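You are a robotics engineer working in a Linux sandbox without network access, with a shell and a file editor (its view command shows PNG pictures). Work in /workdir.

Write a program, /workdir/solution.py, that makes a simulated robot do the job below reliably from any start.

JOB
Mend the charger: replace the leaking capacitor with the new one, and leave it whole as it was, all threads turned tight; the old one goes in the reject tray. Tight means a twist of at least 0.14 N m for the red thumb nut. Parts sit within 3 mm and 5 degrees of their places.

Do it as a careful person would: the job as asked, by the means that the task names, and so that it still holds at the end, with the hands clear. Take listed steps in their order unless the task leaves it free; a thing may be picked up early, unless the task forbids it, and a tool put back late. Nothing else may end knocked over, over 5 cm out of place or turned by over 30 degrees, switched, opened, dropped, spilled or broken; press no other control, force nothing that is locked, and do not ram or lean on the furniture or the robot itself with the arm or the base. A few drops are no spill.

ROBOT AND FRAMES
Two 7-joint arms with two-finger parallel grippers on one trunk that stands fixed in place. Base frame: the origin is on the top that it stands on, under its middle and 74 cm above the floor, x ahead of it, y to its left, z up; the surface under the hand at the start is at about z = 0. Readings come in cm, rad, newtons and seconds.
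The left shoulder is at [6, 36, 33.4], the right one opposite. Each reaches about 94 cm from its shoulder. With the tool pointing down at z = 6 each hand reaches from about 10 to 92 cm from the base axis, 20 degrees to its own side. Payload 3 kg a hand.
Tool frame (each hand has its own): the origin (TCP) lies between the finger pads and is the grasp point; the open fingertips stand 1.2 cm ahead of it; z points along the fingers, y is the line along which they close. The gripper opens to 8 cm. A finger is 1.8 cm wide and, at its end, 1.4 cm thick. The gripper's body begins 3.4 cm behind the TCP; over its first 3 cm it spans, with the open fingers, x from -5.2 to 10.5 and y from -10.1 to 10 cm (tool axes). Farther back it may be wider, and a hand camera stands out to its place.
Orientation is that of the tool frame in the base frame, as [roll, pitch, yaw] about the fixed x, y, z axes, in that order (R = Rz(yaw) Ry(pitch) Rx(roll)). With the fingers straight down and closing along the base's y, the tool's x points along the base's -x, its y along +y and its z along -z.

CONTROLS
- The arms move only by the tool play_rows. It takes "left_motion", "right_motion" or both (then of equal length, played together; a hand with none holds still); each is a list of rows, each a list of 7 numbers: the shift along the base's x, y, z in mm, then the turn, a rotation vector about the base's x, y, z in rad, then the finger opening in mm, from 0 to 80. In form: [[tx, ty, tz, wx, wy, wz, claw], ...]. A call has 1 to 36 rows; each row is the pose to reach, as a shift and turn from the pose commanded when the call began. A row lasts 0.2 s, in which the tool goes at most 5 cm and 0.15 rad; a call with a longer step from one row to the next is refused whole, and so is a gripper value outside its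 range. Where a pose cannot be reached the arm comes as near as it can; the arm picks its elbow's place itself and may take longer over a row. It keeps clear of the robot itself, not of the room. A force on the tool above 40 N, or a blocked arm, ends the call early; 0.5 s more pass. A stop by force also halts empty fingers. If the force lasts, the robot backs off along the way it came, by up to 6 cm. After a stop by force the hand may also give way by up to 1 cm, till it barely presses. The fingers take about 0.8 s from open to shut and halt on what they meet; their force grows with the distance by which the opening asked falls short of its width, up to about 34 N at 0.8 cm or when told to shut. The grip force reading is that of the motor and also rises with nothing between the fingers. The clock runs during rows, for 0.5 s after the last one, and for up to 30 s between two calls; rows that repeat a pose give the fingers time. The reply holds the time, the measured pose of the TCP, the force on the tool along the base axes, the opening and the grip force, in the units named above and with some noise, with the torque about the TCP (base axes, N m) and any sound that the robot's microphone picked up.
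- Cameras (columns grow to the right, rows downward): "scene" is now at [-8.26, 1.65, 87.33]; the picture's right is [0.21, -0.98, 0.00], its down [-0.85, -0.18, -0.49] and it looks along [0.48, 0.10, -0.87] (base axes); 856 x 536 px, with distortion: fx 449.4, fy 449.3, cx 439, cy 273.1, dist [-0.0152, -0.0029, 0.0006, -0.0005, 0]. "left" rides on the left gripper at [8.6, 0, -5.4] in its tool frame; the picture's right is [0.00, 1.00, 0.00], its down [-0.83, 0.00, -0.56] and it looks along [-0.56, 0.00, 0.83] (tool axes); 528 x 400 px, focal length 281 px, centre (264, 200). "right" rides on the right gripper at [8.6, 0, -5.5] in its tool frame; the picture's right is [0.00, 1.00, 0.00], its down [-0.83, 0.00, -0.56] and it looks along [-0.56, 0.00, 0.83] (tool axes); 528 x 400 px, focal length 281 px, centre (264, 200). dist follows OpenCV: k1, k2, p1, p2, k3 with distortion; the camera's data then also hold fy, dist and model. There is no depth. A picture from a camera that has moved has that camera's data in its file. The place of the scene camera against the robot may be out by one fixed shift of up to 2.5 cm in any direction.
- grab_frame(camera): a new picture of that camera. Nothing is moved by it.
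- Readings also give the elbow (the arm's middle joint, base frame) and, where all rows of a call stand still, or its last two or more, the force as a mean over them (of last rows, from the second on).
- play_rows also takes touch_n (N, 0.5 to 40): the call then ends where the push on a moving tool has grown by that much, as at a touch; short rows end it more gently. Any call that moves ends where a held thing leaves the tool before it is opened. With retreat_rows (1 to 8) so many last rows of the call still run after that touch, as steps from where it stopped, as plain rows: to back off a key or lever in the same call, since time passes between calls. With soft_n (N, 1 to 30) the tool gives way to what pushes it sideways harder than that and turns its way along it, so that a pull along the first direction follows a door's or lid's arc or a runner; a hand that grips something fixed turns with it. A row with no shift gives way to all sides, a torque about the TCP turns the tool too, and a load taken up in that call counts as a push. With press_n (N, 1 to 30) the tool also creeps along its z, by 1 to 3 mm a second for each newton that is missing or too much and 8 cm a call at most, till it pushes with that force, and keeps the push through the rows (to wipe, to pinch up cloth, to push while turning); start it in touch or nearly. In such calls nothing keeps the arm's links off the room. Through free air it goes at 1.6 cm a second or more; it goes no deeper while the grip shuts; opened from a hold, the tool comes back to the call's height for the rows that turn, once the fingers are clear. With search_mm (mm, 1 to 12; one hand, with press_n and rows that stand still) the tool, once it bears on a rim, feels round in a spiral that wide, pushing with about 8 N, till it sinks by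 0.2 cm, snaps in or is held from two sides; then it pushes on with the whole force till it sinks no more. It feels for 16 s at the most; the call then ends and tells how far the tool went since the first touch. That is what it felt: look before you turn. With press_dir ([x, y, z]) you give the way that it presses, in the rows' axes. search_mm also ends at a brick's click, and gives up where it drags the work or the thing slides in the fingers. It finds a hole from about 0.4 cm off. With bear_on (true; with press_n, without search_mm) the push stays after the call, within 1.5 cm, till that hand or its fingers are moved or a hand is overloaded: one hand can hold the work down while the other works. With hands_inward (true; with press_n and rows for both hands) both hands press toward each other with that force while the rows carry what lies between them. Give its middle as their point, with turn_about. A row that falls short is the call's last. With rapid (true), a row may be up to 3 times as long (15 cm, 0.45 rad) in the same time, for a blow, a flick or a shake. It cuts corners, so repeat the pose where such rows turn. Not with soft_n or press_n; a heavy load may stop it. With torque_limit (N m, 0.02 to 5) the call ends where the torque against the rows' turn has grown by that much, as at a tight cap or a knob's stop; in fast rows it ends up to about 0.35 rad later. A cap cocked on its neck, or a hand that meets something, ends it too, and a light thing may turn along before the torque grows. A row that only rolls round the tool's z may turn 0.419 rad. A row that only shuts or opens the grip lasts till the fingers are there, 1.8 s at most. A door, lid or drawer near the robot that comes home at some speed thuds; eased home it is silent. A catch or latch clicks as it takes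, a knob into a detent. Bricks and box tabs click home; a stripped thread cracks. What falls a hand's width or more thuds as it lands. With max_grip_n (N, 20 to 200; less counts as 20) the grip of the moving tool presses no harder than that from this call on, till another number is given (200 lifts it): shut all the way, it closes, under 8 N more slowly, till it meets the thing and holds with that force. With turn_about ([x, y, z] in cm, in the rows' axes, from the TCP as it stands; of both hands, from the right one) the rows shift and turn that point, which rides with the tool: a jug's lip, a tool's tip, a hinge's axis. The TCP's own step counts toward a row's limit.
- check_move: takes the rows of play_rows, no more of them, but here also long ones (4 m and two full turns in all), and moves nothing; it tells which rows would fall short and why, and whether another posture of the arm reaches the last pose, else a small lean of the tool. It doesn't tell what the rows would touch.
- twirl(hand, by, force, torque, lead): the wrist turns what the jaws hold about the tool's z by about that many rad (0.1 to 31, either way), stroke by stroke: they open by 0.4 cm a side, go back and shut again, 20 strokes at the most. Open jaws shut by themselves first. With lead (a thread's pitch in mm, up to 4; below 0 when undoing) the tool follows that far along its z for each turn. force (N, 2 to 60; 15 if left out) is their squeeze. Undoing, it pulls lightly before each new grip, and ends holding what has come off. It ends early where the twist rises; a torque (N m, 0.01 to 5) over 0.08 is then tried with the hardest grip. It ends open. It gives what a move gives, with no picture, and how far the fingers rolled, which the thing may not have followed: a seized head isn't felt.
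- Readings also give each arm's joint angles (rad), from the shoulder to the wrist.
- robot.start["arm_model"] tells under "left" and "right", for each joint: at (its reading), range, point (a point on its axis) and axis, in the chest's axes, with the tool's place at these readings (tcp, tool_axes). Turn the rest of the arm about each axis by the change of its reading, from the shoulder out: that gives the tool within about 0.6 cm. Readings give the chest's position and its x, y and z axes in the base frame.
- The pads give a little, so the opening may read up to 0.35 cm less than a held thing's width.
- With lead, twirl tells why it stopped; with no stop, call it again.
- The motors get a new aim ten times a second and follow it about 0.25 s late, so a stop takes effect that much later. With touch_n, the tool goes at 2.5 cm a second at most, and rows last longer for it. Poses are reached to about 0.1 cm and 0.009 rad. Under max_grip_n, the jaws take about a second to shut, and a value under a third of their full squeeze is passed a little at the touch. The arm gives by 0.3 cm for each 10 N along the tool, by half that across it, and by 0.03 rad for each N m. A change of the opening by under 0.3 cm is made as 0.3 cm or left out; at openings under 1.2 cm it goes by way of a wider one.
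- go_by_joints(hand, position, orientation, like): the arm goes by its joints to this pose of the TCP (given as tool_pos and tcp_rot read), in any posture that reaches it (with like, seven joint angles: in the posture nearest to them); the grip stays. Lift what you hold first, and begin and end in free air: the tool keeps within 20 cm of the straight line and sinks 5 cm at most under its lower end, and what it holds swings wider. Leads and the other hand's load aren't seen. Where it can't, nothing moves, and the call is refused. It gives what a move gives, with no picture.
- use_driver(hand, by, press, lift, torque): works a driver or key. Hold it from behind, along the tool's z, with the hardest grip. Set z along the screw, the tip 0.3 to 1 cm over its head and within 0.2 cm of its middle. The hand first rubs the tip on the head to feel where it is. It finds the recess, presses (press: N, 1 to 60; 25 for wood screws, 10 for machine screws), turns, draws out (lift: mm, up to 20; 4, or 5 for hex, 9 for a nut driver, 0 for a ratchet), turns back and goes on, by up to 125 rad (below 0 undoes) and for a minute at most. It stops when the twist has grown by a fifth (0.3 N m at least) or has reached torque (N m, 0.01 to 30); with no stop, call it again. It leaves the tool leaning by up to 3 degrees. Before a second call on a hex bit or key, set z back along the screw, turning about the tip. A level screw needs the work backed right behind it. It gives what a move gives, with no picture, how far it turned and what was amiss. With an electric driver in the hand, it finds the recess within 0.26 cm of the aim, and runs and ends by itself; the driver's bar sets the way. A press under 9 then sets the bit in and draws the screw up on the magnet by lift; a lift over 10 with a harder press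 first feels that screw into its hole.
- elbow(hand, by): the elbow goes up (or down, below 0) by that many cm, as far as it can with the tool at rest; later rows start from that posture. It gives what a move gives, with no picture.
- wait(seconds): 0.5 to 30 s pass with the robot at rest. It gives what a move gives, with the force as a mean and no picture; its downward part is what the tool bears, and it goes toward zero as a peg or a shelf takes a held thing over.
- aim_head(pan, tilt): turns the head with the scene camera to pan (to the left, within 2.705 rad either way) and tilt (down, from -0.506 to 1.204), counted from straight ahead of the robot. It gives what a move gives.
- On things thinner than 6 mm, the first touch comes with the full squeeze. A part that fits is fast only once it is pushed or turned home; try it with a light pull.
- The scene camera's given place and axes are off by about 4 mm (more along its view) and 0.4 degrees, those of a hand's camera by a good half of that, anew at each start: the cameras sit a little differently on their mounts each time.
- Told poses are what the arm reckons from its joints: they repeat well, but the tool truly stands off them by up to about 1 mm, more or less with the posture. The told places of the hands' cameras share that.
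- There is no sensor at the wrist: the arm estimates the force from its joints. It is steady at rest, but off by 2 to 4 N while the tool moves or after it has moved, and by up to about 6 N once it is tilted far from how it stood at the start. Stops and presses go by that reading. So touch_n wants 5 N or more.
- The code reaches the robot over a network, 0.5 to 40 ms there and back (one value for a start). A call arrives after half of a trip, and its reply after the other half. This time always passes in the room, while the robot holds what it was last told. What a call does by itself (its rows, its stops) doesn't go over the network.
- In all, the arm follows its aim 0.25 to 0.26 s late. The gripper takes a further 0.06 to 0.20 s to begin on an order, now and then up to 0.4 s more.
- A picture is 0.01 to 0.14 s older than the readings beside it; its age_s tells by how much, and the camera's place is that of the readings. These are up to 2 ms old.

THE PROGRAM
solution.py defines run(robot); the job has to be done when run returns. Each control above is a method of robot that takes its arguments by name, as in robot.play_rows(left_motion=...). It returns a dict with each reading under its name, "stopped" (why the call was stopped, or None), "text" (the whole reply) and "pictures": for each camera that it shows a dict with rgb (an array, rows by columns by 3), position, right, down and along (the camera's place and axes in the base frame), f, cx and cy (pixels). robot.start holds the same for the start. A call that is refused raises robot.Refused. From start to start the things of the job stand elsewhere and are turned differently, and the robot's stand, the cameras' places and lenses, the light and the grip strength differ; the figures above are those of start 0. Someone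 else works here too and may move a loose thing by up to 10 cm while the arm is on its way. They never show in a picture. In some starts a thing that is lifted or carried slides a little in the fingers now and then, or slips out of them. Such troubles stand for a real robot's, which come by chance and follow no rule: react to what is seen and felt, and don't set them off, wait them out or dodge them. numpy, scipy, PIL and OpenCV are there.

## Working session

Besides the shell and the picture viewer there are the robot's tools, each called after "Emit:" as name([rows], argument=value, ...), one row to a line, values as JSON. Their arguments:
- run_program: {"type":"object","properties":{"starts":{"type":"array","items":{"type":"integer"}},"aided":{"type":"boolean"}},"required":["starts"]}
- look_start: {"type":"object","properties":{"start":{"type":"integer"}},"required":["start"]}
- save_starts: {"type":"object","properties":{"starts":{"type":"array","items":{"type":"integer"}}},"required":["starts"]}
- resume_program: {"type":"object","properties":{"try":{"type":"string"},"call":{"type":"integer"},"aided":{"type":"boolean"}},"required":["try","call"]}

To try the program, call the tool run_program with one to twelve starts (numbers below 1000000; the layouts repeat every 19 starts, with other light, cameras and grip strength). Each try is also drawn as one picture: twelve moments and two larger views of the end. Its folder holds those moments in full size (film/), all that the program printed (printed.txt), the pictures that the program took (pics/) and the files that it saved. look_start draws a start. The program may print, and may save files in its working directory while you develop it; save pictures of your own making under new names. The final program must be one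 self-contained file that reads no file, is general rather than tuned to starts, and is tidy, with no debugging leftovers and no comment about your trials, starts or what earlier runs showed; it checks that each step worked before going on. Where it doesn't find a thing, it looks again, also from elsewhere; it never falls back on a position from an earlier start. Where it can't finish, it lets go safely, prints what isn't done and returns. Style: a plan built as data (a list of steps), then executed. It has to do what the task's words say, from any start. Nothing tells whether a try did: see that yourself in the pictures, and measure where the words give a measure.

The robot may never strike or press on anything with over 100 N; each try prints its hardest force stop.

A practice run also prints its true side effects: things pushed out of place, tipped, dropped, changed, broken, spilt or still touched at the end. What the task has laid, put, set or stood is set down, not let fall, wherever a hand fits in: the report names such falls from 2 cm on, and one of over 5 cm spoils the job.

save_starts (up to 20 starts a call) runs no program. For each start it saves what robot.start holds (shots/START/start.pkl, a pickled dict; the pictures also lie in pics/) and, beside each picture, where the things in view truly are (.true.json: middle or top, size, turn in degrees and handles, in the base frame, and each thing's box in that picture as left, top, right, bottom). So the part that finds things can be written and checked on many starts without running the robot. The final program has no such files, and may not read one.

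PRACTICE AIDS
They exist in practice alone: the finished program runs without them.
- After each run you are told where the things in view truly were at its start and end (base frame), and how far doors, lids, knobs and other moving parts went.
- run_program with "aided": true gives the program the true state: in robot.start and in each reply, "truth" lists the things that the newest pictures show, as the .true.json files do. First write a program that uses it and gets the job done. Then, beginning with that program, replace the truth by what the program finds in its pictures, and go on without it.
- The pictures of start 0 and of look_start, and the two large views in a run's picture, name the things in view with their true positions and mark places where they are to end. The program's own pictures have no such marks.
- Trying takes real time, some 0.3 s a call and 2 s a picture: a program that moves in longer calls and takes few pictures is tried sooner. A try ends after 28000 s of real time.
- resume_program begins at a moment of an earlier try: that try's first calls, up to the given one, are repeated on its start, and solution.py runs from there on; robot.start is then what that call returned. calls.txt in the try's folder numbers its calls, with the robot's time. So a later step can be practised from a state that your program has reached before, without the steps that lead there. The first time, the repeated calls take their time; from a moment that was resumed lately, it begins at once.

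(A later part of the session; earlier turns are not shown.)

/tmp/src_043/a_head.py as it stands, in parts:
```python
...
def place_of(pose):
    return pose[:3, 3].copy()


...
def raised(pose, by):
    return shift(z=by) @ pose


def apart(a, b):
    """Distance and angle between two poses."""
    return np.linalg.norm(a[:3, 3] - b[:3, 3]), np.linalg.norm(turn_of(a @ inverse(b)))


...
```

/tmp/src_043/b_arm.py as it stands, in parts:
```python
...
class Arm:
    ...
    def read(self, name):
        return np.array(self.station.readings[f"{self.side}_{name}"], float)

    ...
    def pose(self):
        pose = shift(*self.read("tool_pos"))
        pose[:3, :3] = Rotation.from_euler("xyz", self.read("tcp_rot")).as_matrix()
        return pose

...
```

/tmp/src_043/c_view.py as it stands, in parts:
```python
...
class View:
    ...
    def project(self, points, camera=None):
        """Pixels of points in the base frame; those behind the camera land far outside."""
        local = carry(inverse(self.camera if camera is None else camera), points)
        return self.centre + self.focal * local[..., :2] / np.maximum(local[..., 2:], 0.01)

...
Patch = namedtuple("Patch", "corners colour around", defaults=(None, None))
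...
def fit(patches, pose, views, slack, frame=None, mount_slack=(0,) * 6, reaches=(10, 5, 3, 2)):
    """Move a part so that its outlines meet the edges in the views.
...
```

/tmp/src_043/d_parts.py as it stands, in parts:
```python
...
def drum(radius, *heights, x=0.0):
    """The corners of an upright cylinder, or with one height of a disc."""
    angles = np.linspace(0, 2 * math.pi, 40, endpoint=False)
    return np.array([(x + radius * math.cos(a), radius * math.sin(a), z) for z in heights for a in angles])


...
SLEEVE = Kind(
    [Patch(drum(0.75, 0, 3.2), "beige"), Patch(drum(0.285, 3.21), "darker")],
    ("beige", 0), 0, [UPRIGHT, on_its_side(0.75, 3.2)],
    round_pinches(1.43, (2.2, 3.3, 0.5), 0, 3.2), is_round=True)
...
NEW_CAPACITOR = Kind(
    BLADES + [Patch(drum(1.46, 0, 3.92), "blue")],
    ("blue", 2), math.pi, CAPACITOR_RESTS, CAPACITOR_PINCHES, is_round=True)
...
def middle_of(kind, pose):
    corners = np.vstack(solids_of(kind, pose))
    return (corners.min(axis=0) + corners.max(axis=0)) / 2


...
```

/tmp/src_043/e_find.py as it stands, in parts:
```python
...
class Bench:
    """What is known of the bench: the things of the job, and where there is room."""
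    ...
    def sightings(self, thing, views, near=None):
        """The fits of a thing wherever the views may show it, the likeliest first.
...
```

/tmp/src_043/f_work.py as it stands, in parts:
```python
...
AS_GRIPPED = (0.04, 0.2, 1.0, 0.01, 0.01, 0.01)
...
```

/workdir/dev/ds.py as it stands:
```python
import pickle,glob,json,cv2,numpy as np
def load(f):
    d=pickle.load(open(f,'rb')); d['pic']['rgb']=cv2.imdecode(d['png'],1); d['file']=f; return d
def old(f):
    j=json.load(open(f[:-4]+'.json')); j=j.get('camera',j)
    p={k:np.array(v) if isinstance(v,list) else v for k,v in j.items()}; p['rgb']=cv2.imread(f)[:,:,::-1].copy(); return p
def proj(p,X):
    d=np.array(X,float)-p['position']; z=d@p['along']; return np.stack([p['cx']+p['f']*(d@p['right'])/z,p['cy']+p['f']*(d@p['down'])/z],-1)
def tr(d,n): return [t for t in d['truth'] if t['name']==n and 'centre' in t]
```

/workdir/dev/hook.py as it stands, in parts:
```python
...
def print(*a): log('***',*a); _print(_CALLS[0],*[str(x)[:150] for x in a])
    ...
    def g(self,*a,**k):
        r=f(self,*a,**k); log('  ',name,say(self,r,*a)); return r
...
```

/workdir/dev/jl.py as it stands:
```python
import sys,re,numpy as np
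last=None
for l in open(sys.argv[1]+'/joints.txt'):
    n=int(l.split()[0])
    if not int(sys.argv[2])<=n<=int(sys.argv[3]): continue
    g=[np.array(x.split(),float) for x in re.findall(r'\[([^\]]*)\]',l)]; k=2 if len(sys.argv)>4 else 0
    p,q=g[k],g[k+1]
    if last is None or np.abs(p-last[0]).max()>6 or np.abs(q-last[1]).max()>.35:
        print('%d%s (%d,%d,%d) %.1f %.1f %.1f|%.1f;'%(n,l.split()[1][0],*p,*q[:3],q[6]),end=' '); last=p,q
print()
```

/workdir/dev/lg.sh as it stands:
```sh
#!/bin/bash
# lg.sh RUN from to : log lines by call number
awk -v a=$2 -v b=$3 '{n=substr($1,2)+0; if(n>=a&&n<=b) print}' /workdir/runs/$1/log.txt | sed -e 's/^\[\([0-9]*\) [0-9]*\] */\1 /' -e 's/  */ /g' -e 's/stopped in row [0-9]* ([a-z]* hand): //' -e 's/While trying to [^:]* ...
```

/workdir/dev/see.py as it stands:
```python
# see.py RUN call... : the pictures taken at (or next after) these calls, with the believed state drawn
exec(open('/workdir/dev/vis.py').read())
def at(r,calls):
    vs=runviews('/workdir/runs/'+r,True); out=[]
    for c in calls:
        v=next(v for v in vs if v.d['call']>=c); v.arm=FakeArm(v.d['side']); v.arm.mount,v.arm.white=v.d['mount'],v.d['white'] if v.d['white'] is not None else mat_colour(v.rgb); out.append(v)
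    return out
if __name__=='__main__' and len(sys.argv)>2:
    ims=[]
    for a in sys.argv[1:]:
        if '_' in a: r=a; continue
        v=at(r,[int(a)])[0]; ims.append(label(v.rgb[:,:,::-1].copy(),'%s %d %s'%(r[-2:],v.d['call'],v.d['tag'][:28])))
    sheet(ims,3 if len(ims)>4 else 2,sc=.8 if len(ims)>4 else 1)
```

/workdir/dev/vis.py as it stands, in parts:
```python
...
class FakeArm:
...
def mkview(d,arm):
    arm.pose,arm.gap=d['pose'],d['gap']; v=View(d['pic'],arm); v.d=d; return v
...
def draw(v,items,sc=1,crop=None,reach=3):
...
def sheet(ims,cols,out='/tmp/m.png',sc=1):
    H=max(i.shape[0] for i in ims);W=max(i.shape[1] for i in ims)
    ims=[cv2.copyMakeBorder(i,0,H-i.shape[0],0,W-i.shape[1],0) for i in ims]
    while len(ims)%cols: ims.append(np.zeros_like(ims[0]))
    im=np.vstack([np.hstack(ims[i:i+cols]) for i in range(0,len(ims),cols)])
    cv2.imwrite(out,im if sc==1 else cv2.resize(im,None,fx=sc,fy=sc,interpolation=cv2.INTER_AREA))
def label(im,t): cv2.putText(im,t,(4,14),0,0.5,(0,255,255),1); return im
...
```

View /tmp/m.png

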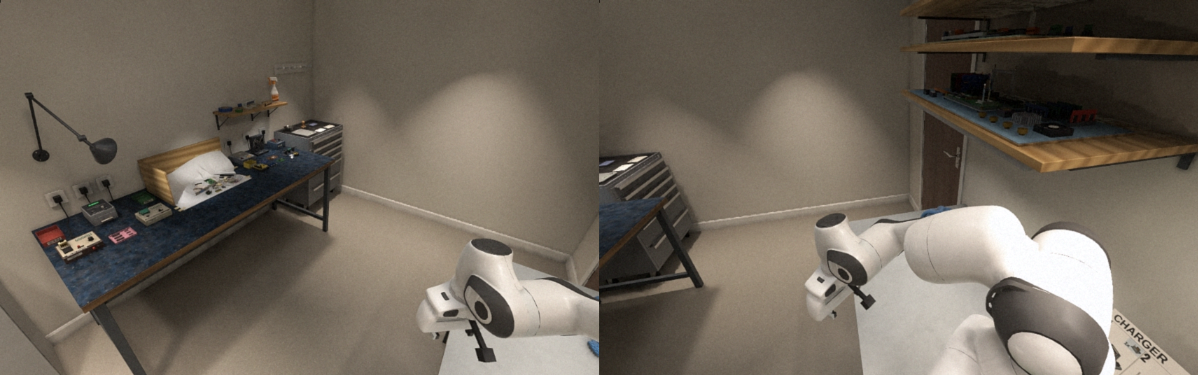

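```bash
cd /workdir && bash dev/lg.sh 043_start38 300 340 190; echo; bash dev/lg.sh 043_start43 72 100 190; echo; bash dev/lg.sh 043_start48 262 300 190; echo;  bash dev/lg.sh 043_start70 290 320 220
```

```text
300 STEP 13 put the second sleeve back j [ 0.8 0.4 0.3 -0.3]
303 find charger [36. 14.94 5.6 ] yaw90.1 err[-0. -0.06 0. ] true -90.0/0
306 find second sleeve [ 28.2 -14.99 1.6 ] yaw90.1 err[ 0.1 -0.09 0. ] true -89.0/0
307 choose_grasp right fit it w1.4 [ 28.2 -15. 2.2] yaw90 lean-0 awk0.0
310 confirm second sleeve d[-0.03 -0.06 0. ] dyaw0.1 s0.97
313 take hold[0.05 0. 2.23] rot[0. 0.4 0.2] gap1.46
316 *** the second sleeve was not seen in the fingers.
318 choose_place [ 28. -15. 2.2] yaw90 lean0 tilt0 rest0
321 play_rows z2.24 F [1.6, 0.3, 2.1] gap 1.46 TOUCH 
324 set_down second sleeve s1.00 [ 28.12 -14.99 1.6 ] yaw90.8 err[ 0.12 -0.09 0. ] true -89.0/0
327 find charger [36.01 14.92 5.6 ] yaw89.7 err[ 0.01 -0.08 0. ] true -90.0/0
330 find second sleeve [ 28.14 -14.97 1.6 ] yaw90.8 err[ 0.14 -0.07 0. ] true -89.0/0
331 choose_grasp right fit it w1.4 [ 28.1 -15. 2.2] yaw91 lean-0 awk0.0
334 confirm second sleeve d[-0.04 0.01 0. ] dyaw-0.7 s0.94
338 take hold[0.05 0. 2.22] rot[ 0. -0. 0.2] gap1.46

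72 twirl z11.96 F [-1.1, -1.4, 0.6] gap 3.34 fingers rolled: -16.232 | strokes: 6 T[0.14, -0.16, -0.07]
74 twirl z12.10 F [-0.9, -1.0, 1.2] gap 3.19 fingers rolled: -16.232 | strokes: 6 T[0.12, -0.12, 0.08]
76 twirl z12.70 F [-0.2, -0.1, 0.1] gap 2.1 fingers rolled: -6.807 | strokes: 3 | stopped: it has come off its thread and is still held T[0.09, -0.03, -0.07]
76 take hold[0.06 0. 1.97] rot[ 0. -0. 149.8] gap2.10
81 choose_place [28. 3.1 2. ] yaw90 lean0 tilt0 rest0
84 *** the second nut met nothing to stand on.
86 choose_place [28. 3.1 2. ] yaw90 lean0 tilt0 rest0
89 play_rows z1.45 F [-1.1, -0.1, 0.9] gap 1.97 TOUCH 
92 set_down second nut s0.85 [27.97 2.99 0.68] yaw89.4 err[-0.03 -0.01 -0.02] true 157.0/0
92 STEP 5 lift off the guard j [ 0.7 0.4 0.3 -0.2]
95 find charger [25.91 15.03 5.6 ] yaw90.0 err[ 0.01 0.03 -0. ] true -90.0/0
98 confirm charger d[-0.01 -0.11 0. ] dyaw0.0 s0.74

265 choose_grasp left pass it over w2.9 [ 24. -12.4 1.7] yaw119 lean-0 awk0.9
269 confirm new capacitor d[-0.1 -0.22 0. ] dyaw0.2 s0.53
273 take hold[ 0.71 -0. 0.15] rot[-101. -41.9 100.7] gap2.88
277 *** the blades of the new capacitor were not seen.
278 choose_place [ 22.1 -11. 1.6] yaw-0 lean0 tilt90 rest90
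281 play_rows z1.68 F [0.1, 0.2, 1.3] gap 2.88 TOUCH 
292 find new capacitor [ 23.43 -10.41 1.5 ] yaw90.7 tilt90.0 err[-0.67 -0.11 0. ] true -90.0/90
292 set_down new capacitor s0.24 [ 23.43 -10.41 1.5 ] yaw90.7 tilt90.0 err[-0.67 -0.11 0. ] true -90.0/90
295 find charger [31.04 14.94 5.6 ] yaw90.1 err[ 0.04 -0.06 -0. ] true -90.0/0
298 find new capacitor [ 24.13 -10.4 1.5 ] yaw-89.2 tilt90.0 err[ 0.03 -0.1 0. ] true -90.0/90

292 set_down board s0.76 [12.02 -6.97 1.21] yaw90.0 err[ 0.12 0.03 -0.09] true -90.0/0
295 find board [11.96 -6.97 1.21] yaw90.1 err[ 0.06 0.03 -0.09] true -90.0/0
296 choose_grasp right fit it w3.0 [12. -7. 1.8] yaw90 lean-0 awk0.0
298 elbow z18.08 F [-1.6, -1.5, -1.8] gap 4.42 right hand OOR: row 1 
300 confirm board d[-0. 0.06 0. ] dyaw-0.0 s0.88
301 play_rows z4.20 F [-0.3, -0.9, -0.4] gap 4.42 right hand OOR: row 4 (row 4: the arm would meet the robot's body; short by 0.5 cm and 0.0 rad) 
301 *** the right hand cannot reach [12. -7. 2.].
302 play_rows z6.67 F [-1.2, -0.8, -2.1] gap 4.42 right hand OOR: row 3 (row 3: joint 4 at its end (1 is at the shoulder); short by 0.5 cm and 0.0 rad) 
302 *** the right hand cannot reach [12. -7. 18.].
305 elbow z18.01 F [0.7, -1.3, 0.4] gap 4.42 right hand OOR: row 1 
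307 find charger [31.01 25.11 5.6 ] yaw89.9 err[ 0.01 0.11 -0. ] true -90.0/0
310 find board [12. -6.95 1.2 ] yaw90.0 err[ 0.1 0.05 -0.1 ] true -90.0/0
311 choose_grasp right fit it w3.0 [12. -6.9 1.8] yaw90 lean-0 awk0.0
314 confirm board d[-0. 0.03 0. ] dyaw0.1 s0.91
317 take hold[-0.04 -0. 1.79] rot[-0. -0.1 -0. ] gap2.95
319 elbow z18.04 F [-0.2, -0.9, -1.8] gap 2.95 right hand OOR: row 1 
```

```bash
cd /workdir && python3 dev/see.py 043_start38 316 341 043_start48 269 277 && bash dev/lg.sh 043_start38 338 350 190;  bash dev/lg.sh 043_start48 298 330 190;  bash dev/lg.sh 043_start48 245 266 190; python3 dev/jl.py runs/043_start70 270 320; grep -h 'STEP 3\|{' runs/043_start70/log.txt | cut -c1-250
```

```text
338 take hold[0.05 0. 2.22] rot[ 0. -0. 0.2] gap1.46
341 gauge hold[ 0.09 -0.1 2.23] rot[-0. -0.7 0. ] s0.29 [32.97 20.71 14.88] yaw90.0 tilt1.0 err[ 0.07 -0.19 -0.02] true -89.0/0
341 confirm charger d[ 0. -0.04 0. ] dyaw0.0 s0.62
344 play_rows z9.08 F [1.4, -0.6, 3.2] gap 1.46 TOUCH 
344 slide_home second sleeve left -0.01 F[ 1.4 -0.6 3.2]
346 STEP 14 put the first sleeve back j [ 0.6 0.6 0.6 -0.1]
348 elbow z12.06 F [1.5, 1.3, 2.4] gap 2.95 right hand OOR: row 1 
350 find charger [35.98 14.91 5.6 ] yaw89.8 err[-0.02 -0.09 -0. ] true -90.0/0
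298 find new capacitor [ 24.13 -10.4 1.5 ] yaw-89.2 tilt90.0 err[ 0.03 -0.1 0. ] true -90.0/90
304 choose_grasp left pass it over w2.9 [ 25. -10.4 1.7] yaw-179 lean-0 awk0.0
307 confirm new capacitor d[ 0.23 -0.1 0. ] dyaw-0.6 s0.44
312 take hold[ 0.66 -0. 0.27] rot[-100.9 -41.5 101.1] gap2.86
316 gauge_blades left hold[0.61 0.16 0.15] spin-168.7 [38.15 -1.01 28.78] yaw105.8 tilt44.8 err[ 0.15 -0.01 0.08] true -74.0/45
321 take hold[-0.03 -0. 3.51] rot[ 0. 0.1 31. ] gap2.90
324 gauge_blades right hold[-0.06 -0.07 3.56] spin31.2 [38.22 -0.96 28.78] yaw106.1 tilt44.7 err[0.12 0.04 0.08] true -74.0/45
247 take hold[-0.48 -1.61 0.22] rot[-69.4 -69. -69. ] gap4.66
250 choose_place [ 23.4 -10.8 1.7] yaw-150 lean0 tilt90 rest90
253 play_rows z1.72 F [0.7, -0.1, 0.2] gap 4.66 TOUCH 
256 set_down new capacitor s0.32 [ 23.45 -11.15 1.5 ] yaw29.4 tilt90.0 err[ 0.35 -0.25 -0. ] true -151.0/90
259 find new capacitor [ 23.4 -11.47 1.5 ] yaw-151.4 tilt90.0 err[ 0.3 -0.57 0. ] true -151.0/90
265 choose_grasp left pass it over w2.9 [ 24. -12.4 1.7] yaw119 lean-0 awk0.9
272p (14,-8,18) 0.9 -0.6 0.5|-1.6; 278p (12,-7,7) 0.6 0.0 0.7|-1.7; 280p (12,-7,3) 1.1 0.2 0.0|-1.0; 284p (12,-7,18) 0.8 -0.6 0.7|-2.2; 287p (12,-7,7) 0.6 0.0 0.7|-1.7; 288p (12,-7,5) 0.9 0.1 0.3|-1.3; 294p (14,-8,18) 0.7 -0.7 0.8|-1.8; 299p (12,-7,6) -0.5 -0.2 2.2|-0.9; 301p (12,-7,4) -1.2 -0.2 2.8|-0.9; 302p (12,-7,7) -0.8 -0.0 2.2|-0.4; 303p (12,-7,18) 0.6 -0.8 1.0|-0.8; 305e (12,-7,18) 1.1 -0.5 0.4|-0.4; 306p (31,20,18) 0.9 0.4 0.3|-0.3; 309p (14,-8,18) 1.0 -0.6 0.4|-1.6; 313p (12,-7,6) 0.6 0.1 0.6|0.3; 315p (12,-7,2) 1.0 0.3 0.1|0.8; 318p (12,-7,18) 0.9 -0.6 0.6|-0.5; 320p (28,25,15) 0.9 0.6 0.4|-0.2; 
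[36 53] {'old capa': False, 'new capa': (26, -6, 0), 'board': (12, -7, 90), 'first sl': (12, 8, 90), 'second s': (24, 12, 30), 'guard': (19, 2, 90), 'first nu': (36, -4, 90), 'second n': (20, -9, 90)}
[36 53] STEP 3 undo the first thumb nut j [ 1.2  0.4 -0.  -0.4]
```

View /tmp/m.png

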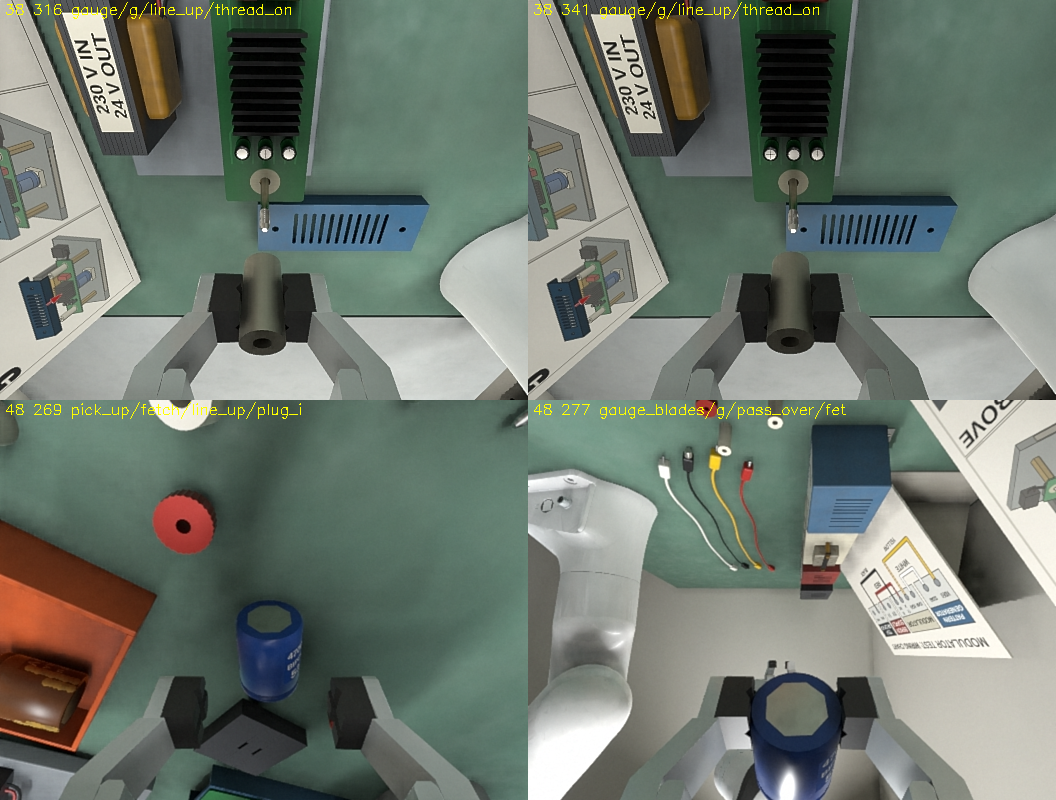

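```bash
cd /workdir && bash dev/lg.sh 043_start70 240 292 190; cat > dev/sl.py <<'EOF'
exec(open('/workdir/dev/vis.py').read())
from ds import load
ALT={'beige':SLEEVE.patches,'any':[Patch(drum(0.75,0,3.2),'any'),Patch(drum(0.285,3.21),'darker')],
 'any2':[Patch(drum(0.75,0,3.2),'any'),Patch(drum(0.285,-0.01),'darker')]}
for r in sorted(glob.glob('runs/043_*')+glob.glob('runs/035_*')):
    for f in sorted(glob.glob(r+'/v*.pkl')):
        d=pickle.load(open(f,'rb'))
        if not d['tag'].startswith('gauge/') or 'state' not in d: continue
        held=[k for k,(c,o) in d['state']['things'].items() if c=='right']
        if not held or 'sleeve' not in held[0]: continue
        d=load(f); a=FakeArm(); a.mount,a.white=d['mount'],d['white']; v=mkview(d,a); pose=v.tool@d['state']['things'][held[0]][1]
        t=min((t for t in d['truth'] if t['name']=='spacer sleeve'),key=lambda t:math.dist(t['centre'],place_of(pose)),default=None)
        out=''
        for k,p in ALT.items():
            fs=[fit(p,raised(pose,-s),[v],AS_GRIPPED,v.tool,reaches=(14,8,4,2)) for s in (0,.7,1.4,-.5)]; b=max(fs,key=lambda f:f.support)
            out+=' %s s%.2f/%.2f d%s'%(k,b.support,sorted(f.support for f in fs if apart(f.pose,b.pose)[0]>.2 or f is b)[-2:][0],(place_of(b.pose)-place_of(pose)).round(2))
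        print(r[5:],d['call'],out,(middle_of(SLEEVE,pose)-t['centre']).round(1) if t else '')
EOF
python3 dev/sl.py
```

```text
240 take hold[0.71 0. 0.17] rot[-101.1 -41.9 100.7] gap2.86
244 gauge_blades left hold[0.85 0.09 0.28] spin-169.1 [38.12 -0.99 28.62] yaw105.1 tilt44.7 err[ 0.12 -0.19 0.12] true 105.0/45
249 take hold[ 0.03 -0. 3.56] rot[ 0.1 0.2 35.6] gap2.88
252 gauge_blades right hold[-0.03 -0.12 3.62] spin35.3 [38.21 -0.99 28.57] yaw104.5 tilt44.5 err[ 0.11 -0.09 0.17] true 105.0/45
259 gauge hold[-0.07 -0.03 3.51] rot[ 0. 0.2 35.3] s0.82 [27.8 25.22 15.06] yaw89.8 tilt0.4 err[ 0. 0.02 -0.04] true 90.0/1
259 confirm charger d[ 0.02 -0.06 0. ] dyaw-0.1 s0.81
264 play_rows z6.68 F [-1.1, -1.0, 0.3] gap 2.88 TOUCH 
264 slide_home new capacitor left 0.72 F[-1.1 -1. 0.3]
265 play_rows z6.04 F [-1.8, -0.7, 1.6] gap 2.88 the right tool went since the first touch: [0.04, -0.01, -0.59] | heard: snap | it sank and bears again, or is held from two sides 
267 STEP 12 put the board back j [1. 0.6 0.3 0.4]
270 find charger [30.98 25.09 5.6 ] yaw89.8 err[-0.02 0.09 -0. ] true -90.0/0
273 find board [12.14 -7.06 1.2 ] yaw89.9 err[ 0.14 0.04 -0.1 ] true -90.0/0
275 choose_grasp right move it w4.1 [12.1 -7.1 2.8] yaw180 lean-0 awk0.0
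277 elbow z17.97 F [-0.6, -1.4, -0.8] gap 5.57 right hand OOR: row 1 
279 confirm board d[-0.02 0.05 0. ] dyaw0.1 s0.76
283 take hold[ 0.04 -0. 2.78] rot[ -0. 0. -90.] gap3.91
285 choose_place [12. -7. 2.8] yaw180 lean0 tilt0 rest0
286 elbow z17.96 F [0.0, 1.1, -1.7] gap 3.91 right hand OOR: row 1 
289 play_rows z2.79 F [-1.1, -1.8, -1.0] gap 3.91 TOUCH 
292 set_down board s0.76 [12.02 -6.97 1.21] yaw90.0 err[ 0.12 0.03 -0.09] true -90.0/0
035_start21 130  beige s0.71/0.20 d[ 0.06  0.01 -0.01] any s0.96/0.58 d[ 0.05  0.01 -0.01] any2 s0.96/0.69 d[ 0.05  0.01 -0.01] [-0.   0.1  0. ]
035_start21 151  beige s0.54/0.20 d[ 0.05 -0.01 -0.04] any s0.92/0.62 d[ 0.05 -0.01 -0.04] any2 s0.91/0.63 d[ 0.05 -0.01 -0.04] [-0.   0.1 -0. ]
035_start21 307  beige s0.44/0.14 d[ 0.05  0.01 -0.01] any s0.96/0.54 d[ 0.05  0.01 -0.01] any2 s0.97/0.64 d[ 0.05  0.01 -0.01] [-0.1  0.1  0. ]
035_start21 333  beige s0.58/0.15 d[ 0.03 -0.01 -0.  ] any s0.97/0.50 d[ 0.03 -0.01 -0.  ] any2 s0.97/0.58 d[ 0.03 -0.01 -0.  ] [-0.1  0.1  0. ]
035_start30 124  beige s0.52/0.19 d[ 0.05 -0.01 -0.08] any s0.96/0.66 d[ 0.06 -0.01 -0.07] any2 s0.97/0.77 d[ 0.06 -0.01 -0.07] [0.1 0.1 0. ]
035_start30 144  beige s0.64/0.16 d[ 0.05 -0.01 -0.01] any s0.95/0.58 d[ 0.04 -0.01 -0.01] any2 s0.93/0.72 d[ 0.04 -0.01 -0.01] [0.  0.2 0. ]
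035_start30 297  beige s0.44/0.15 d[ 0.08  0.01 -0.02] any s0.86/0.49 d[ 0.08  0.01 -0.02] any2 s0.86/0.61 d[ 0.08  0.01 -0.02] [-0.   0.1 -0. ]
035_start30 320  beige s0.54/0.13 d[ 0.05 -0.01 -0.06] any s0.95/0.65 d[ 0.04 -0.01 -0.06] any2 s0.94/0.61 d[ 0.04 -0.01 -0.06] [-0.   0.1 -0. ]
035_start31 125  beige s0.55/0.22 d[-0.05 -0.01 -0.05] any s0.96/0.66 d[-0.05 -0.01 -0.05] any2 s0.96/0.76 d[-0.05 -0.01 -0.05] [-0.  0.  0.]
035_start31 146  beige s0.61/0.15 d[-0.05 -0.01 -0.04] any s0.91/0.56 d[-0.05 -0.01 -0.04] any2 s0.87/0.65 d[-0.05 -0.02 -0.04] [0.  0.1 0. ]
035_start31 326  beige s0.65/0.15 d[-0.09  0.01 -0.  ] any s0.94/0.60 d[-0.1   0.01 -0.  ] any2 s0.93/0.71 d[-0.1   0.01 -0.01] [-0.  0. -0.]
035_start31 348  beige s0.52/0.18 d[-0.08 -0.01 -0.03] any s0.91/0.58 d[-0.08 -0.02 -0.03] any2 s0.91/0.69 d[-0.08 -0.01 -0.03] [ 0.   0.  -0.1]
035_start33 128  beige s0.64/0.16 d[-0.05  0.01 -0.04] any s0.93/0.56 d[-0.05  0.01 -0.04] any2 s0.94/0.65 d[-0.05  0.01 -0.03] [-0.  0. -0.]
035_start33 150  beige s0.62/0.16 d[-0.08 -0.01 -0.03] any s0.95/0.54 d[-0.07 -0.   -0.03] any2 s0.94/0.70 d[-0.07 -0.01 -0.03] [-0.   0.1  0. ]
035_start33 329  beige s0.62/0.21 d[-0.08  0.01 -0.04] any s0.95/0.55 d[-0.08  0.02 -0.04] any2 s0.93/0.65 d[-0.08  0.02 -0.04] [0.  0.  0.1]
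035_start33 351  beige s0.54/0.13 d[-0.07 -0.01 -0.03] any s0.95/0.73 d[-0.06 -0.01 -0.03] any2 s0.94/0.76 d[-0.06 -0.01 -0.03] [ 0.  -0.  -0.1]
035_start34 180  beige s0.58/0.19 d[-0.06  0.   -0.02] any s0.92/0.61 d[-0.06  0.   -0.02] any2 s0.90/0.71 d[-0.06  0.   -0.02] [ 0.  -0.1 -0. ]
035_start34 200  beige s0.56/0.16 d[-0.05  0.   -0.03] any s0.86/0.61 d[-0.05  0.   -0.03] any2 s0.84/0.72 d[-0.05  0.   -0.02] [ 0.  -0.2 -0. ]
035_start36 125  beige s0.74/0.24 d[ 0.08  0.01 -0.01] any s0.97/0.60 d[ 0.08  0.01 -0.01] any2 s0.95/0.74 d[ 0.08  0.01 -0.01] [-0.  -0.  -0.1]
035_start36 150  beige s0.71/0.24 d[ 0.12  0.   -0.03] any s0.90/0.60 d[ 0.11  0.   -0.03] any2 s0.89/0.70 d[ 0.11  0.   -0.03] [-0. -0.  0.]
035_start36 285  beige s0.67/0.21 d[0.09 0.01 0.02] any s0.96/0.50 d[0.08 0.01 0.02] any2 s0.97/0.72 d[0.09 0.01 0.02] [ 0.  -0.1 -0. ]
035_start36 308  beige s0.69/0.31 d[ 0.09  0.   -0.02] any s0.99/0.60 d[ 0.09  0.01 -0.02] any2 s0.99/0.70 d[ 0.09  0.01 -0.02] [-0.  -0.1 -0. ]
035_start37 130  beige s0.70/0.18 d[0.06 0.01 0.02] any s0.90/0.49 d[0.06 0.01 0.02] any2 s0.91/0.58 d[0.06 0.01 0.02] [-0.  -0.  -0.1]
035_start37 150  beige s0.54/0.20 d[ 0.07 -0.01 -0.05] any s0.88/0.54 d[ 0.06 -0.01 -0.05] any2 s0.86/0.63 d[ 0.06 -0.01 -0.05] [-0.  0.  0.]
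035_start37 288  beige s0.61/0.15 d[ 0.07  0.   -0.07] any s0.92/0.45 d[ 0.07 -0.   -0.07] any2 s0.91/0.53 d[ 0.07  0.   -0.07] [ 0.   0.1 -0. ]
035_start37 313  beige s0.52/0.19 d[ 0.03 -0.02 -0.79] any s0.91/0.52 d[ 0.06 -0.02 -0.79] any2 s0.89/0.70 d[ 0.06 -0.02 -0.79] [0.  0.  0.8]
035_start39 127  beige s0.50/0.11 d[ 0.   -0.01 -0.06] any s0.97/0.65 d[-0.   -0.02 -0.05] any2 s0.97/0.79 d[-0.   -0.02 -0.05] [-0.   0.1  0. ]
035_start39 149  beige s0.40/0.20 d[ 0.04  0.04 -0.08] any s0.91/0.69 d[ 0.04  0.05 -0.06] any2 s0.87/0.83 d[ 0.04  0.05 -0.06] [-0.1  0.1 -0.1]
035_start45 126  beige s0.71/0.23 d[-0.08 -0.   -0.05] any s0.90/0.53 d[-0.08 -0.   -0.05] any2 s0.89/0.63 d[-0.08 -0.01 -0.05] [ 0.   0.1 -0. ]
035_start45 147  beige s0.73/0.17 d[-0.06 -0.01 -0.76] any s0.99/0.63 d[-0.06 -0.01 -0.76] any2 s0.99/0.80 d[-0.05 -0.01 -0.76] [-0.   0.1  0.7]
035_start45 305  beige s0.64/0.30 d[-0.1   0.02 -0.  ] any s0.91/0.58 d[-0.1   0.02 -0.  ] any2 s0.89/0.60 d[-0.09  0.02 -0.  ] [ 0. -0. -0.]
035_start45 326  beige s0.60/0.25 d[-0.09 -0.01  0.  ] any s0.93/0.55 d[-0.09 -0.02  0.  ] any2 s0.92/0.66 d[-0.09 -0.01  0.  ] [ 0.   0.1 -0. ]
035_start46 132  beige s0.63/0.24 d[ 0.07  0.   -0.01] any s0.94/0.65 d[ 0.07  0.01 -0.01] any2 s0.94/0.68 d[ 0.07  0.01 -0.01] [-0.  -0.1  0. ]
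035_start46 152  beige s0.59/0.15 d[ 0.06  0.   -0.01] any s0.91/0.63 d[ 0.05  0.   -0.01] any2 s0.89/0.75 d[ 0.05 -0.   -0.01] [-0. -0. -0.]
035_start46 311  beige s0.65/0.23 d[0.09 0.01 0.01] any s0.91/0.63 d[0.08 0.01 0.01] any2 s0.89/0.70 d[0.08 0.01 0.  ] [-0.1 -0.  -0. ]
035_start46 336  beige s0.57/0.14 d[ 0.06 -0.01 -0.02] any s0.90/0.57 d[ 0.06 -0.01 -0.02] any2 s0.88/0.66 d[ 0.06 -0.01 -0.02] [-0.1 -0.1 -0.1]
035_start47 122  beige s0.71/0.25 d[ 0.09 -0.01 -0.04] any s0.93/0.60 d[ 0.09 -0.01 -0.04] any2 s0.92/0.72 d[ 0.09 -0.01 -0.04] [0.1 0.1 0. ]
035_start47 148  beige s0.75/0.24 d[ 0.08  0.02 -0.07] any s0.95/0.62 d[ 0.08  0.02 -0.07] any2 s0.92/0.74 d[ 0.08  0.02 -0.07] [0.  0.1 0.1]
035_start47 170  beige s0.75/0.31 d[ 0.09  0.   -0.02] any s0.93/0.63 d[ 0.09  0.   -0.02] any2 s0.92/0.68 d[ 0.09  0.   -0.02] [-0.   0.1 -0. ]
035_start47 409  beige s0.45/0.23 d[ 0.09 -0.01 -0.01] any s0.92/0.46 d[ 0.09 -0.01 -0.01] any2 s0.91/0.58 d[ 0.09 -0.01 -0.01] [-0.  0. -0.]
035_start47 430  beige s0.54/0.25 d[ 0.11  0.01 -0.02] any s0.91/0.47 d[ 0.11  0.01 -0.02] any2 s0.88/0.58 d[ 0.11  0.01 -0.02] [-0.1 -0.   0. ]
035_start51 127  beige s0.53/0.19 d[ 0.03 -0.01 -0.04] any s0.96/0.70 d[ 0.03 -0.01 -0.04] any2 s0.96/0.78 d[ 0.03 -0.01 -0.04] [-0.   0.2 -0. ]
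035_start51 147  beige s0.55/0.15 d[ 0.05  0.03 -0.01] any s0.97/0.71 d[ 0.06  0.04 -0.01] any2 s0.98/0.81 d[ 0.06  0.04 -0.01] [-0.   0.1 -0.1]
035_start51 313  beige s0.63/0.24 d[ 0.04  0.01 -0.02] any s0.97/0.66 d[ 0.04  0.01 -0.02] any2 s0.97/0.77 d[ 0.04  0.01 -0.03] [0. 0. 0.]
035_start51 337  beige s0.57/0.23 d[ 0.01  0.   -0.03] any s0.97/0.59 d[ 0.01  0.   -0.03] any2 s0.97/0.71 d[ 0.01  0.   -0.03] [0.  0.1 0.1]
043_start34 300  beige s0.63/0.17 d[-0.03  0.01 -0.01] any s0.93/0.49 d[-0.03  0.01 -0.02] any2 s0.94/0.57 d[-0.03  0.01 -0.02] [-0.  -0.1  0. ]
043_start34 324  beige s0.57/0.18 d[-0.03 -0.01  0.  ] any s0.98/0.67 d[-0.03 -0.01  0.  ] any2 s0.98/0.71 d[-0.03 -0.01  0.01] [ 0.  -0.1  0. ]
043_start38 316  beige s0.40/0.14 d[ 0.09  0.01 -0.02] any s0.95/0.55 d[ 0.09  0.01 -0.02] any2 s0.94/0.64 d[ 0.09  0.01 -0.02] [-0.  -0.1 -0. ]
043_start38 341  beige s0.44/0.20 d[ 0.1  -0.   -0.05] any s0.92/0.48 d[ 0.1   0.   -0.06] any2 s0.92/0.58 d[ 0.1   0.   -0.06] [-0.  -0.1 -0. ]
043_start38 364  beige s0.58/0.18 d[ 0.11 -0.01 -0.03] any s0.94/0.62 d[ 0.11 -0.01 -0.03] any2 s0.93/0.68 d[ 0.11 -0.01 -0.03] [-0.  -0.1 -0. ]
043_start39 277  beige s0.68/0.25 d[0.04 0.01 0.01] any s0.86/0.53 d[0.03 0.01 0.01] any2 s0.84/0.63 d[0.04 0.01 0.01] [-0.  -0.1 -0. ]
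043_start39 299  beige s0.61/0.16 d[ 0.06 -0.02 -0.05] any s0.95/0.61 d[ 0.06 -0.02 -0.05] any2 s0.94/0.67 d[ 0.06 -0.02 -0.05] [0.  0.1 0. ]
043_start41 307  beige s0.45/0.24 d[-0.07 -0.01 -0.12] any s0.93/0.57 d[-0.07 -0.02 -0.1 ] any2 s0.91/0.65 d[-0.07 -0.02 -0.1 ] [0.1 0.1 0. ]
043_start41 328  beige s0.58/0.20 d[-0.09 -0.02 -0.09] any s0.97/0.68 d[-0.09 -0.02 -0.09] any2 s0.77/0.60 d[-0.09 -0.01  0.09] [0.  0.1 0. ]
043_start42 330  beige s0.70/0.26 d[0.08 0.02 0.  ] any s0.93/0.61 d[0.08 0.02 0.  ] any2 s0.93/0.73 d[0.08 0.02 0.  ] [ 0.1 -0.1  0. ]
043_start42 353  beige s0.60/0.22 d[ 0.08 -0.01 -0.03] any s0.94/0.57 d[ 0.08 -0.01 -0.03] any2 s0.93/0.66 d[ 0.08 -0.   -0.03] [ 0.  -0.1 -0. ]
043_start43 303  beige s0.49/0.27 d[-0.03 -0.01 -0.03] any s0.95/0.53 d[-0.03 -0.01 -0.03] any2 s0.94/0.61 d[-0.03 -0.01 -0.03] [ 0. -0.  0.]
043_start43 327  beige s0.41/0.08 d[-0.01 -0.02 -0.02] any s0.92/0.49 d[-0.   -0.02 -0.02] any2 s0.89/0.56 d[-0.   -0.02 -0.02] [ 0. -0. -0.]
043_start48 376  beige s0.53/0.14 d[ 0.07  0.   -0.03] any s0.90/0.47 d[ 0.06  0.   -0.03] any2 s0.89/0.55 d[ 0.07  0.   -0.03] [-0.  -0.1  0. ]
043_start48 398  beige s0.47/0.12 d[ 0.08 -0.02 -0.02] any s0.87/0.49 d[ 0.07 -0.02 -0.02] any2 s0.85/0.59 d[ 0.07 -0.01 -0.02] [ 0.  -0.1  0.1]
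043_start58 323  beige s0.58/0.07 d[0.08 0.01 0.02] any s0.90/0.45 d[0.08 0.01 0.02] any2 s0.87/0.51 d[0.08 0.01 0.01] [ 0.  -0.1  0. ]
043_start58 344  beige s0.55/0.17 d[ 0.07 -0.02  0.02] any s0.90/0.46 d[ 0.07 -0.02  0.02] any2 s0.88/0.53 d[ 0.07 -0.02  0.02] [-0.  -0.1 -0. ]
043_start70 344  beige s0.66/0.25 d[ 0.04  0.01 -0.04] any s0.95/0.59 d[ 0.04  0.01 -0.04] any2 s0.96/0.67 d[ 0.04  0.01 -0.04] [0.  0.1 0. ]
043_start70 367  beige s0.57/0.17 d[ 0.06 -0.01 -0.07] any s0.97/0.67 d[ 0.06 -0.01 -0.07] any2 s0.97/0.70 d[ 0.06 -0.01 -0.07] [0. 0. 0.]
```

```bash
cd /workdir && cat > dev/ce.py <<'EOF'
exec(open('/workdir/dev/vis.py').read())
from ds import load
base=NEW_CAPACITOR.patches
ALT={'old':base,'top':base+[Patch(drum(1.0,3.93),'lighter')]}
ims=[];N={k:[0,0] for k in ALT}
for r in sorted(glob.glob('runs/043_*')+glob.glob('runs/035_*')):
    for f in sorted(glob.glob(r+'/v*.pkl')):
        d=pickle.load(open(f,'rb'))
        if d.get('step') not in(10,11) or not d['truth']: continue
        t=[t for t in d['truth'] if t['name']=='new capacitor' and 'centre' in t and t['centre'][2]<2 and t['tilt']>80]
        if not t or d['pose'][2,3]>20: continue
        c=np.array(t[0]['centre']); d=load(f); a=FakeArm(); a.mount,a.white=d['mount'],d['white']; v=mkview(d,a)
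        px=v.project(c)
        if not(30<px[0]<500 and 30<px[1]<300) or math.dist(c,place_of(v.camera))>30: continue
        b=Bench(); p=b.parts['new capacitor']; out=''; bad=False
        for k,pa in ALT.items():
            NEW_CAPACITOR.patches=pa; fs=b.sightings(p,[v],near=c)
            if not fs: out+=' none'; continue
            e=math.dist(middle_of(NEW_CAPACITOR,fs[0].pose),c); o=next((g for g in fs if g.pose[:3,2]@fs[0].pose[:3,2]<-.5),fs[0])
            out+=' %s s%.2f m%.0f/%.0f e%.2f'%(k,fs[0].support,fs[0].merit,o.merit,e); N[k][int(e>.48)]+=1; bad|=e>.48 or fs[0].support<.6
        if bad:
            print(r[5:],d['call'],d['side'][0],d['tag'][:22],out); ims.append(label(draw(v,[(pa,fs[0].pose)] if fs else [],sc=3,crop=(200,200)),'%s %d'%(r[-2:],d['call'])))
print(N); sheet(ims[:30],6)
EOF
python3 dev/ce.py
```

```text
035_start21 213 l pick_up/fetch/line_up/  old s0.52 m36/21 e0.22 top s0.52 m36/14 e0.22
035_start31 200 r look_from/views_of/fin  old s0.89 m52/40 e0.49 top s0.89 m52/43 e0.49
035_start31 223 r pick_up/fetch/line_up/  old s0.55 m41/9 e0.15 top s0.55 m41/3 e0.15
035_start31 249 l pick_up/fetch/line_up/  old s0.54 m38/30 e0.23 top s0.54 m38/22 e0.23
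035_start33 256 l pick_up/fetch/line_up/  old s0.68 m41/39 e0.44 top s0.55 m39/36 e0.18
035_start34 285 l pick_up/fetch/line_up/  old s0.58 m31/30 e0.65 top s0.48 m30/22 e0.08
035_start36 212 l pick_up/fetch/line_up/  old s0.54 m38/24 e0.07 top s0.54 m38/16 e0.07
035_start45 231 l pick_up/fetch/line_up/  old s0.55 m39/25 e0.33 top s0.55 m39/24 e0.33
035_start46 238 l pick_up/fetch/line_up/  old s0.52 m34/26 e0.31 top s0.52 m34/20 e0.32
035_start47 336 l pick_up/fetch/line_up/  old s0.62 m36/29 e0.77 top s0.47 m29/24 e0.18
035_start51 241 l pick_up/fetch/line_up/  old s0.54 m38/27 e0.10 top s0.54 m38/22 e0.10
043_start31 196 r look/look_from/views_o  old s0.87 m53/44 e0.51 top s0.87 m53/46 e0.51
043_start34 229 l pick_up/fetch/line_up/  old s0.50 m32/28 e0.07 top s0.50 m32/23 e0.06
043_start38 198 r pick_up/fetch/line_up/  old s0.88 m56/54 e0.91 top s0.73 m60/54 e0.86
043_start38 247 l pick_up/fetch/line_up/  old s0.59 m45/24 e0.07 top s0.59 m45/18 e0.07
043_start39 206 l pick_up/fetch/line_up/  old s0.55 m40/34 e0.37 top s0.55 m40/28 e0.37
043_start41 236 l pick_up/fetch/line_up/  old s0.47 m28/18 e0.42 top s0.47 m28/12 e0.42
043_start48 221 r pick_up/fetch/line_up/  old s0.71 m90/80 e1.18 top s0.71 m90/80 e1.18
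043_start48 244 r pick_up/fetch/line_up/  old s0.58 m40/-4 e0.77 top s0.58 m40/4 e0.77
043_start48 269 l pick_up/fetch/line_up/  old s0.73 m46/40 e0.57 top s0.81 m75/40 e0.56
043_start48 284 l set_down/g/line_up/plu  old s0.53 m28/25 e0.27 top s0.72 m67/25 e0.25
043_start48 307 l pick_up/fetch/line_up/  old s0.51 m34/30 e0.32 top s0.52 m36/23 e0.31
043_start54 197 r look/look_from/views_o  old s0.79 m47/45 e0.22 top s0.74 m48/47 e0.58
043_start54 202 r pick_up/fetch/line_up/  old s0.64 m65/43 e0.51 top s0.64 m65/32 e0.51
043_start58 251 l pick_up/fetch/line_up/  old s0.60 m46/35 e0.26 top s0.60 m46/27 e0.26
043_start70 217 l set_down/g/fetch/line_  old s0.48 m25/19 e0.14 top s0.60 m54/19 e0.15
043_start70 237 l pick_up/fetch/line_up/  old s0.47 m29/12 e0.12 top s0.47 m29/6 e0.12
{'old': [133, 9], 'top': [134, 8]}
```

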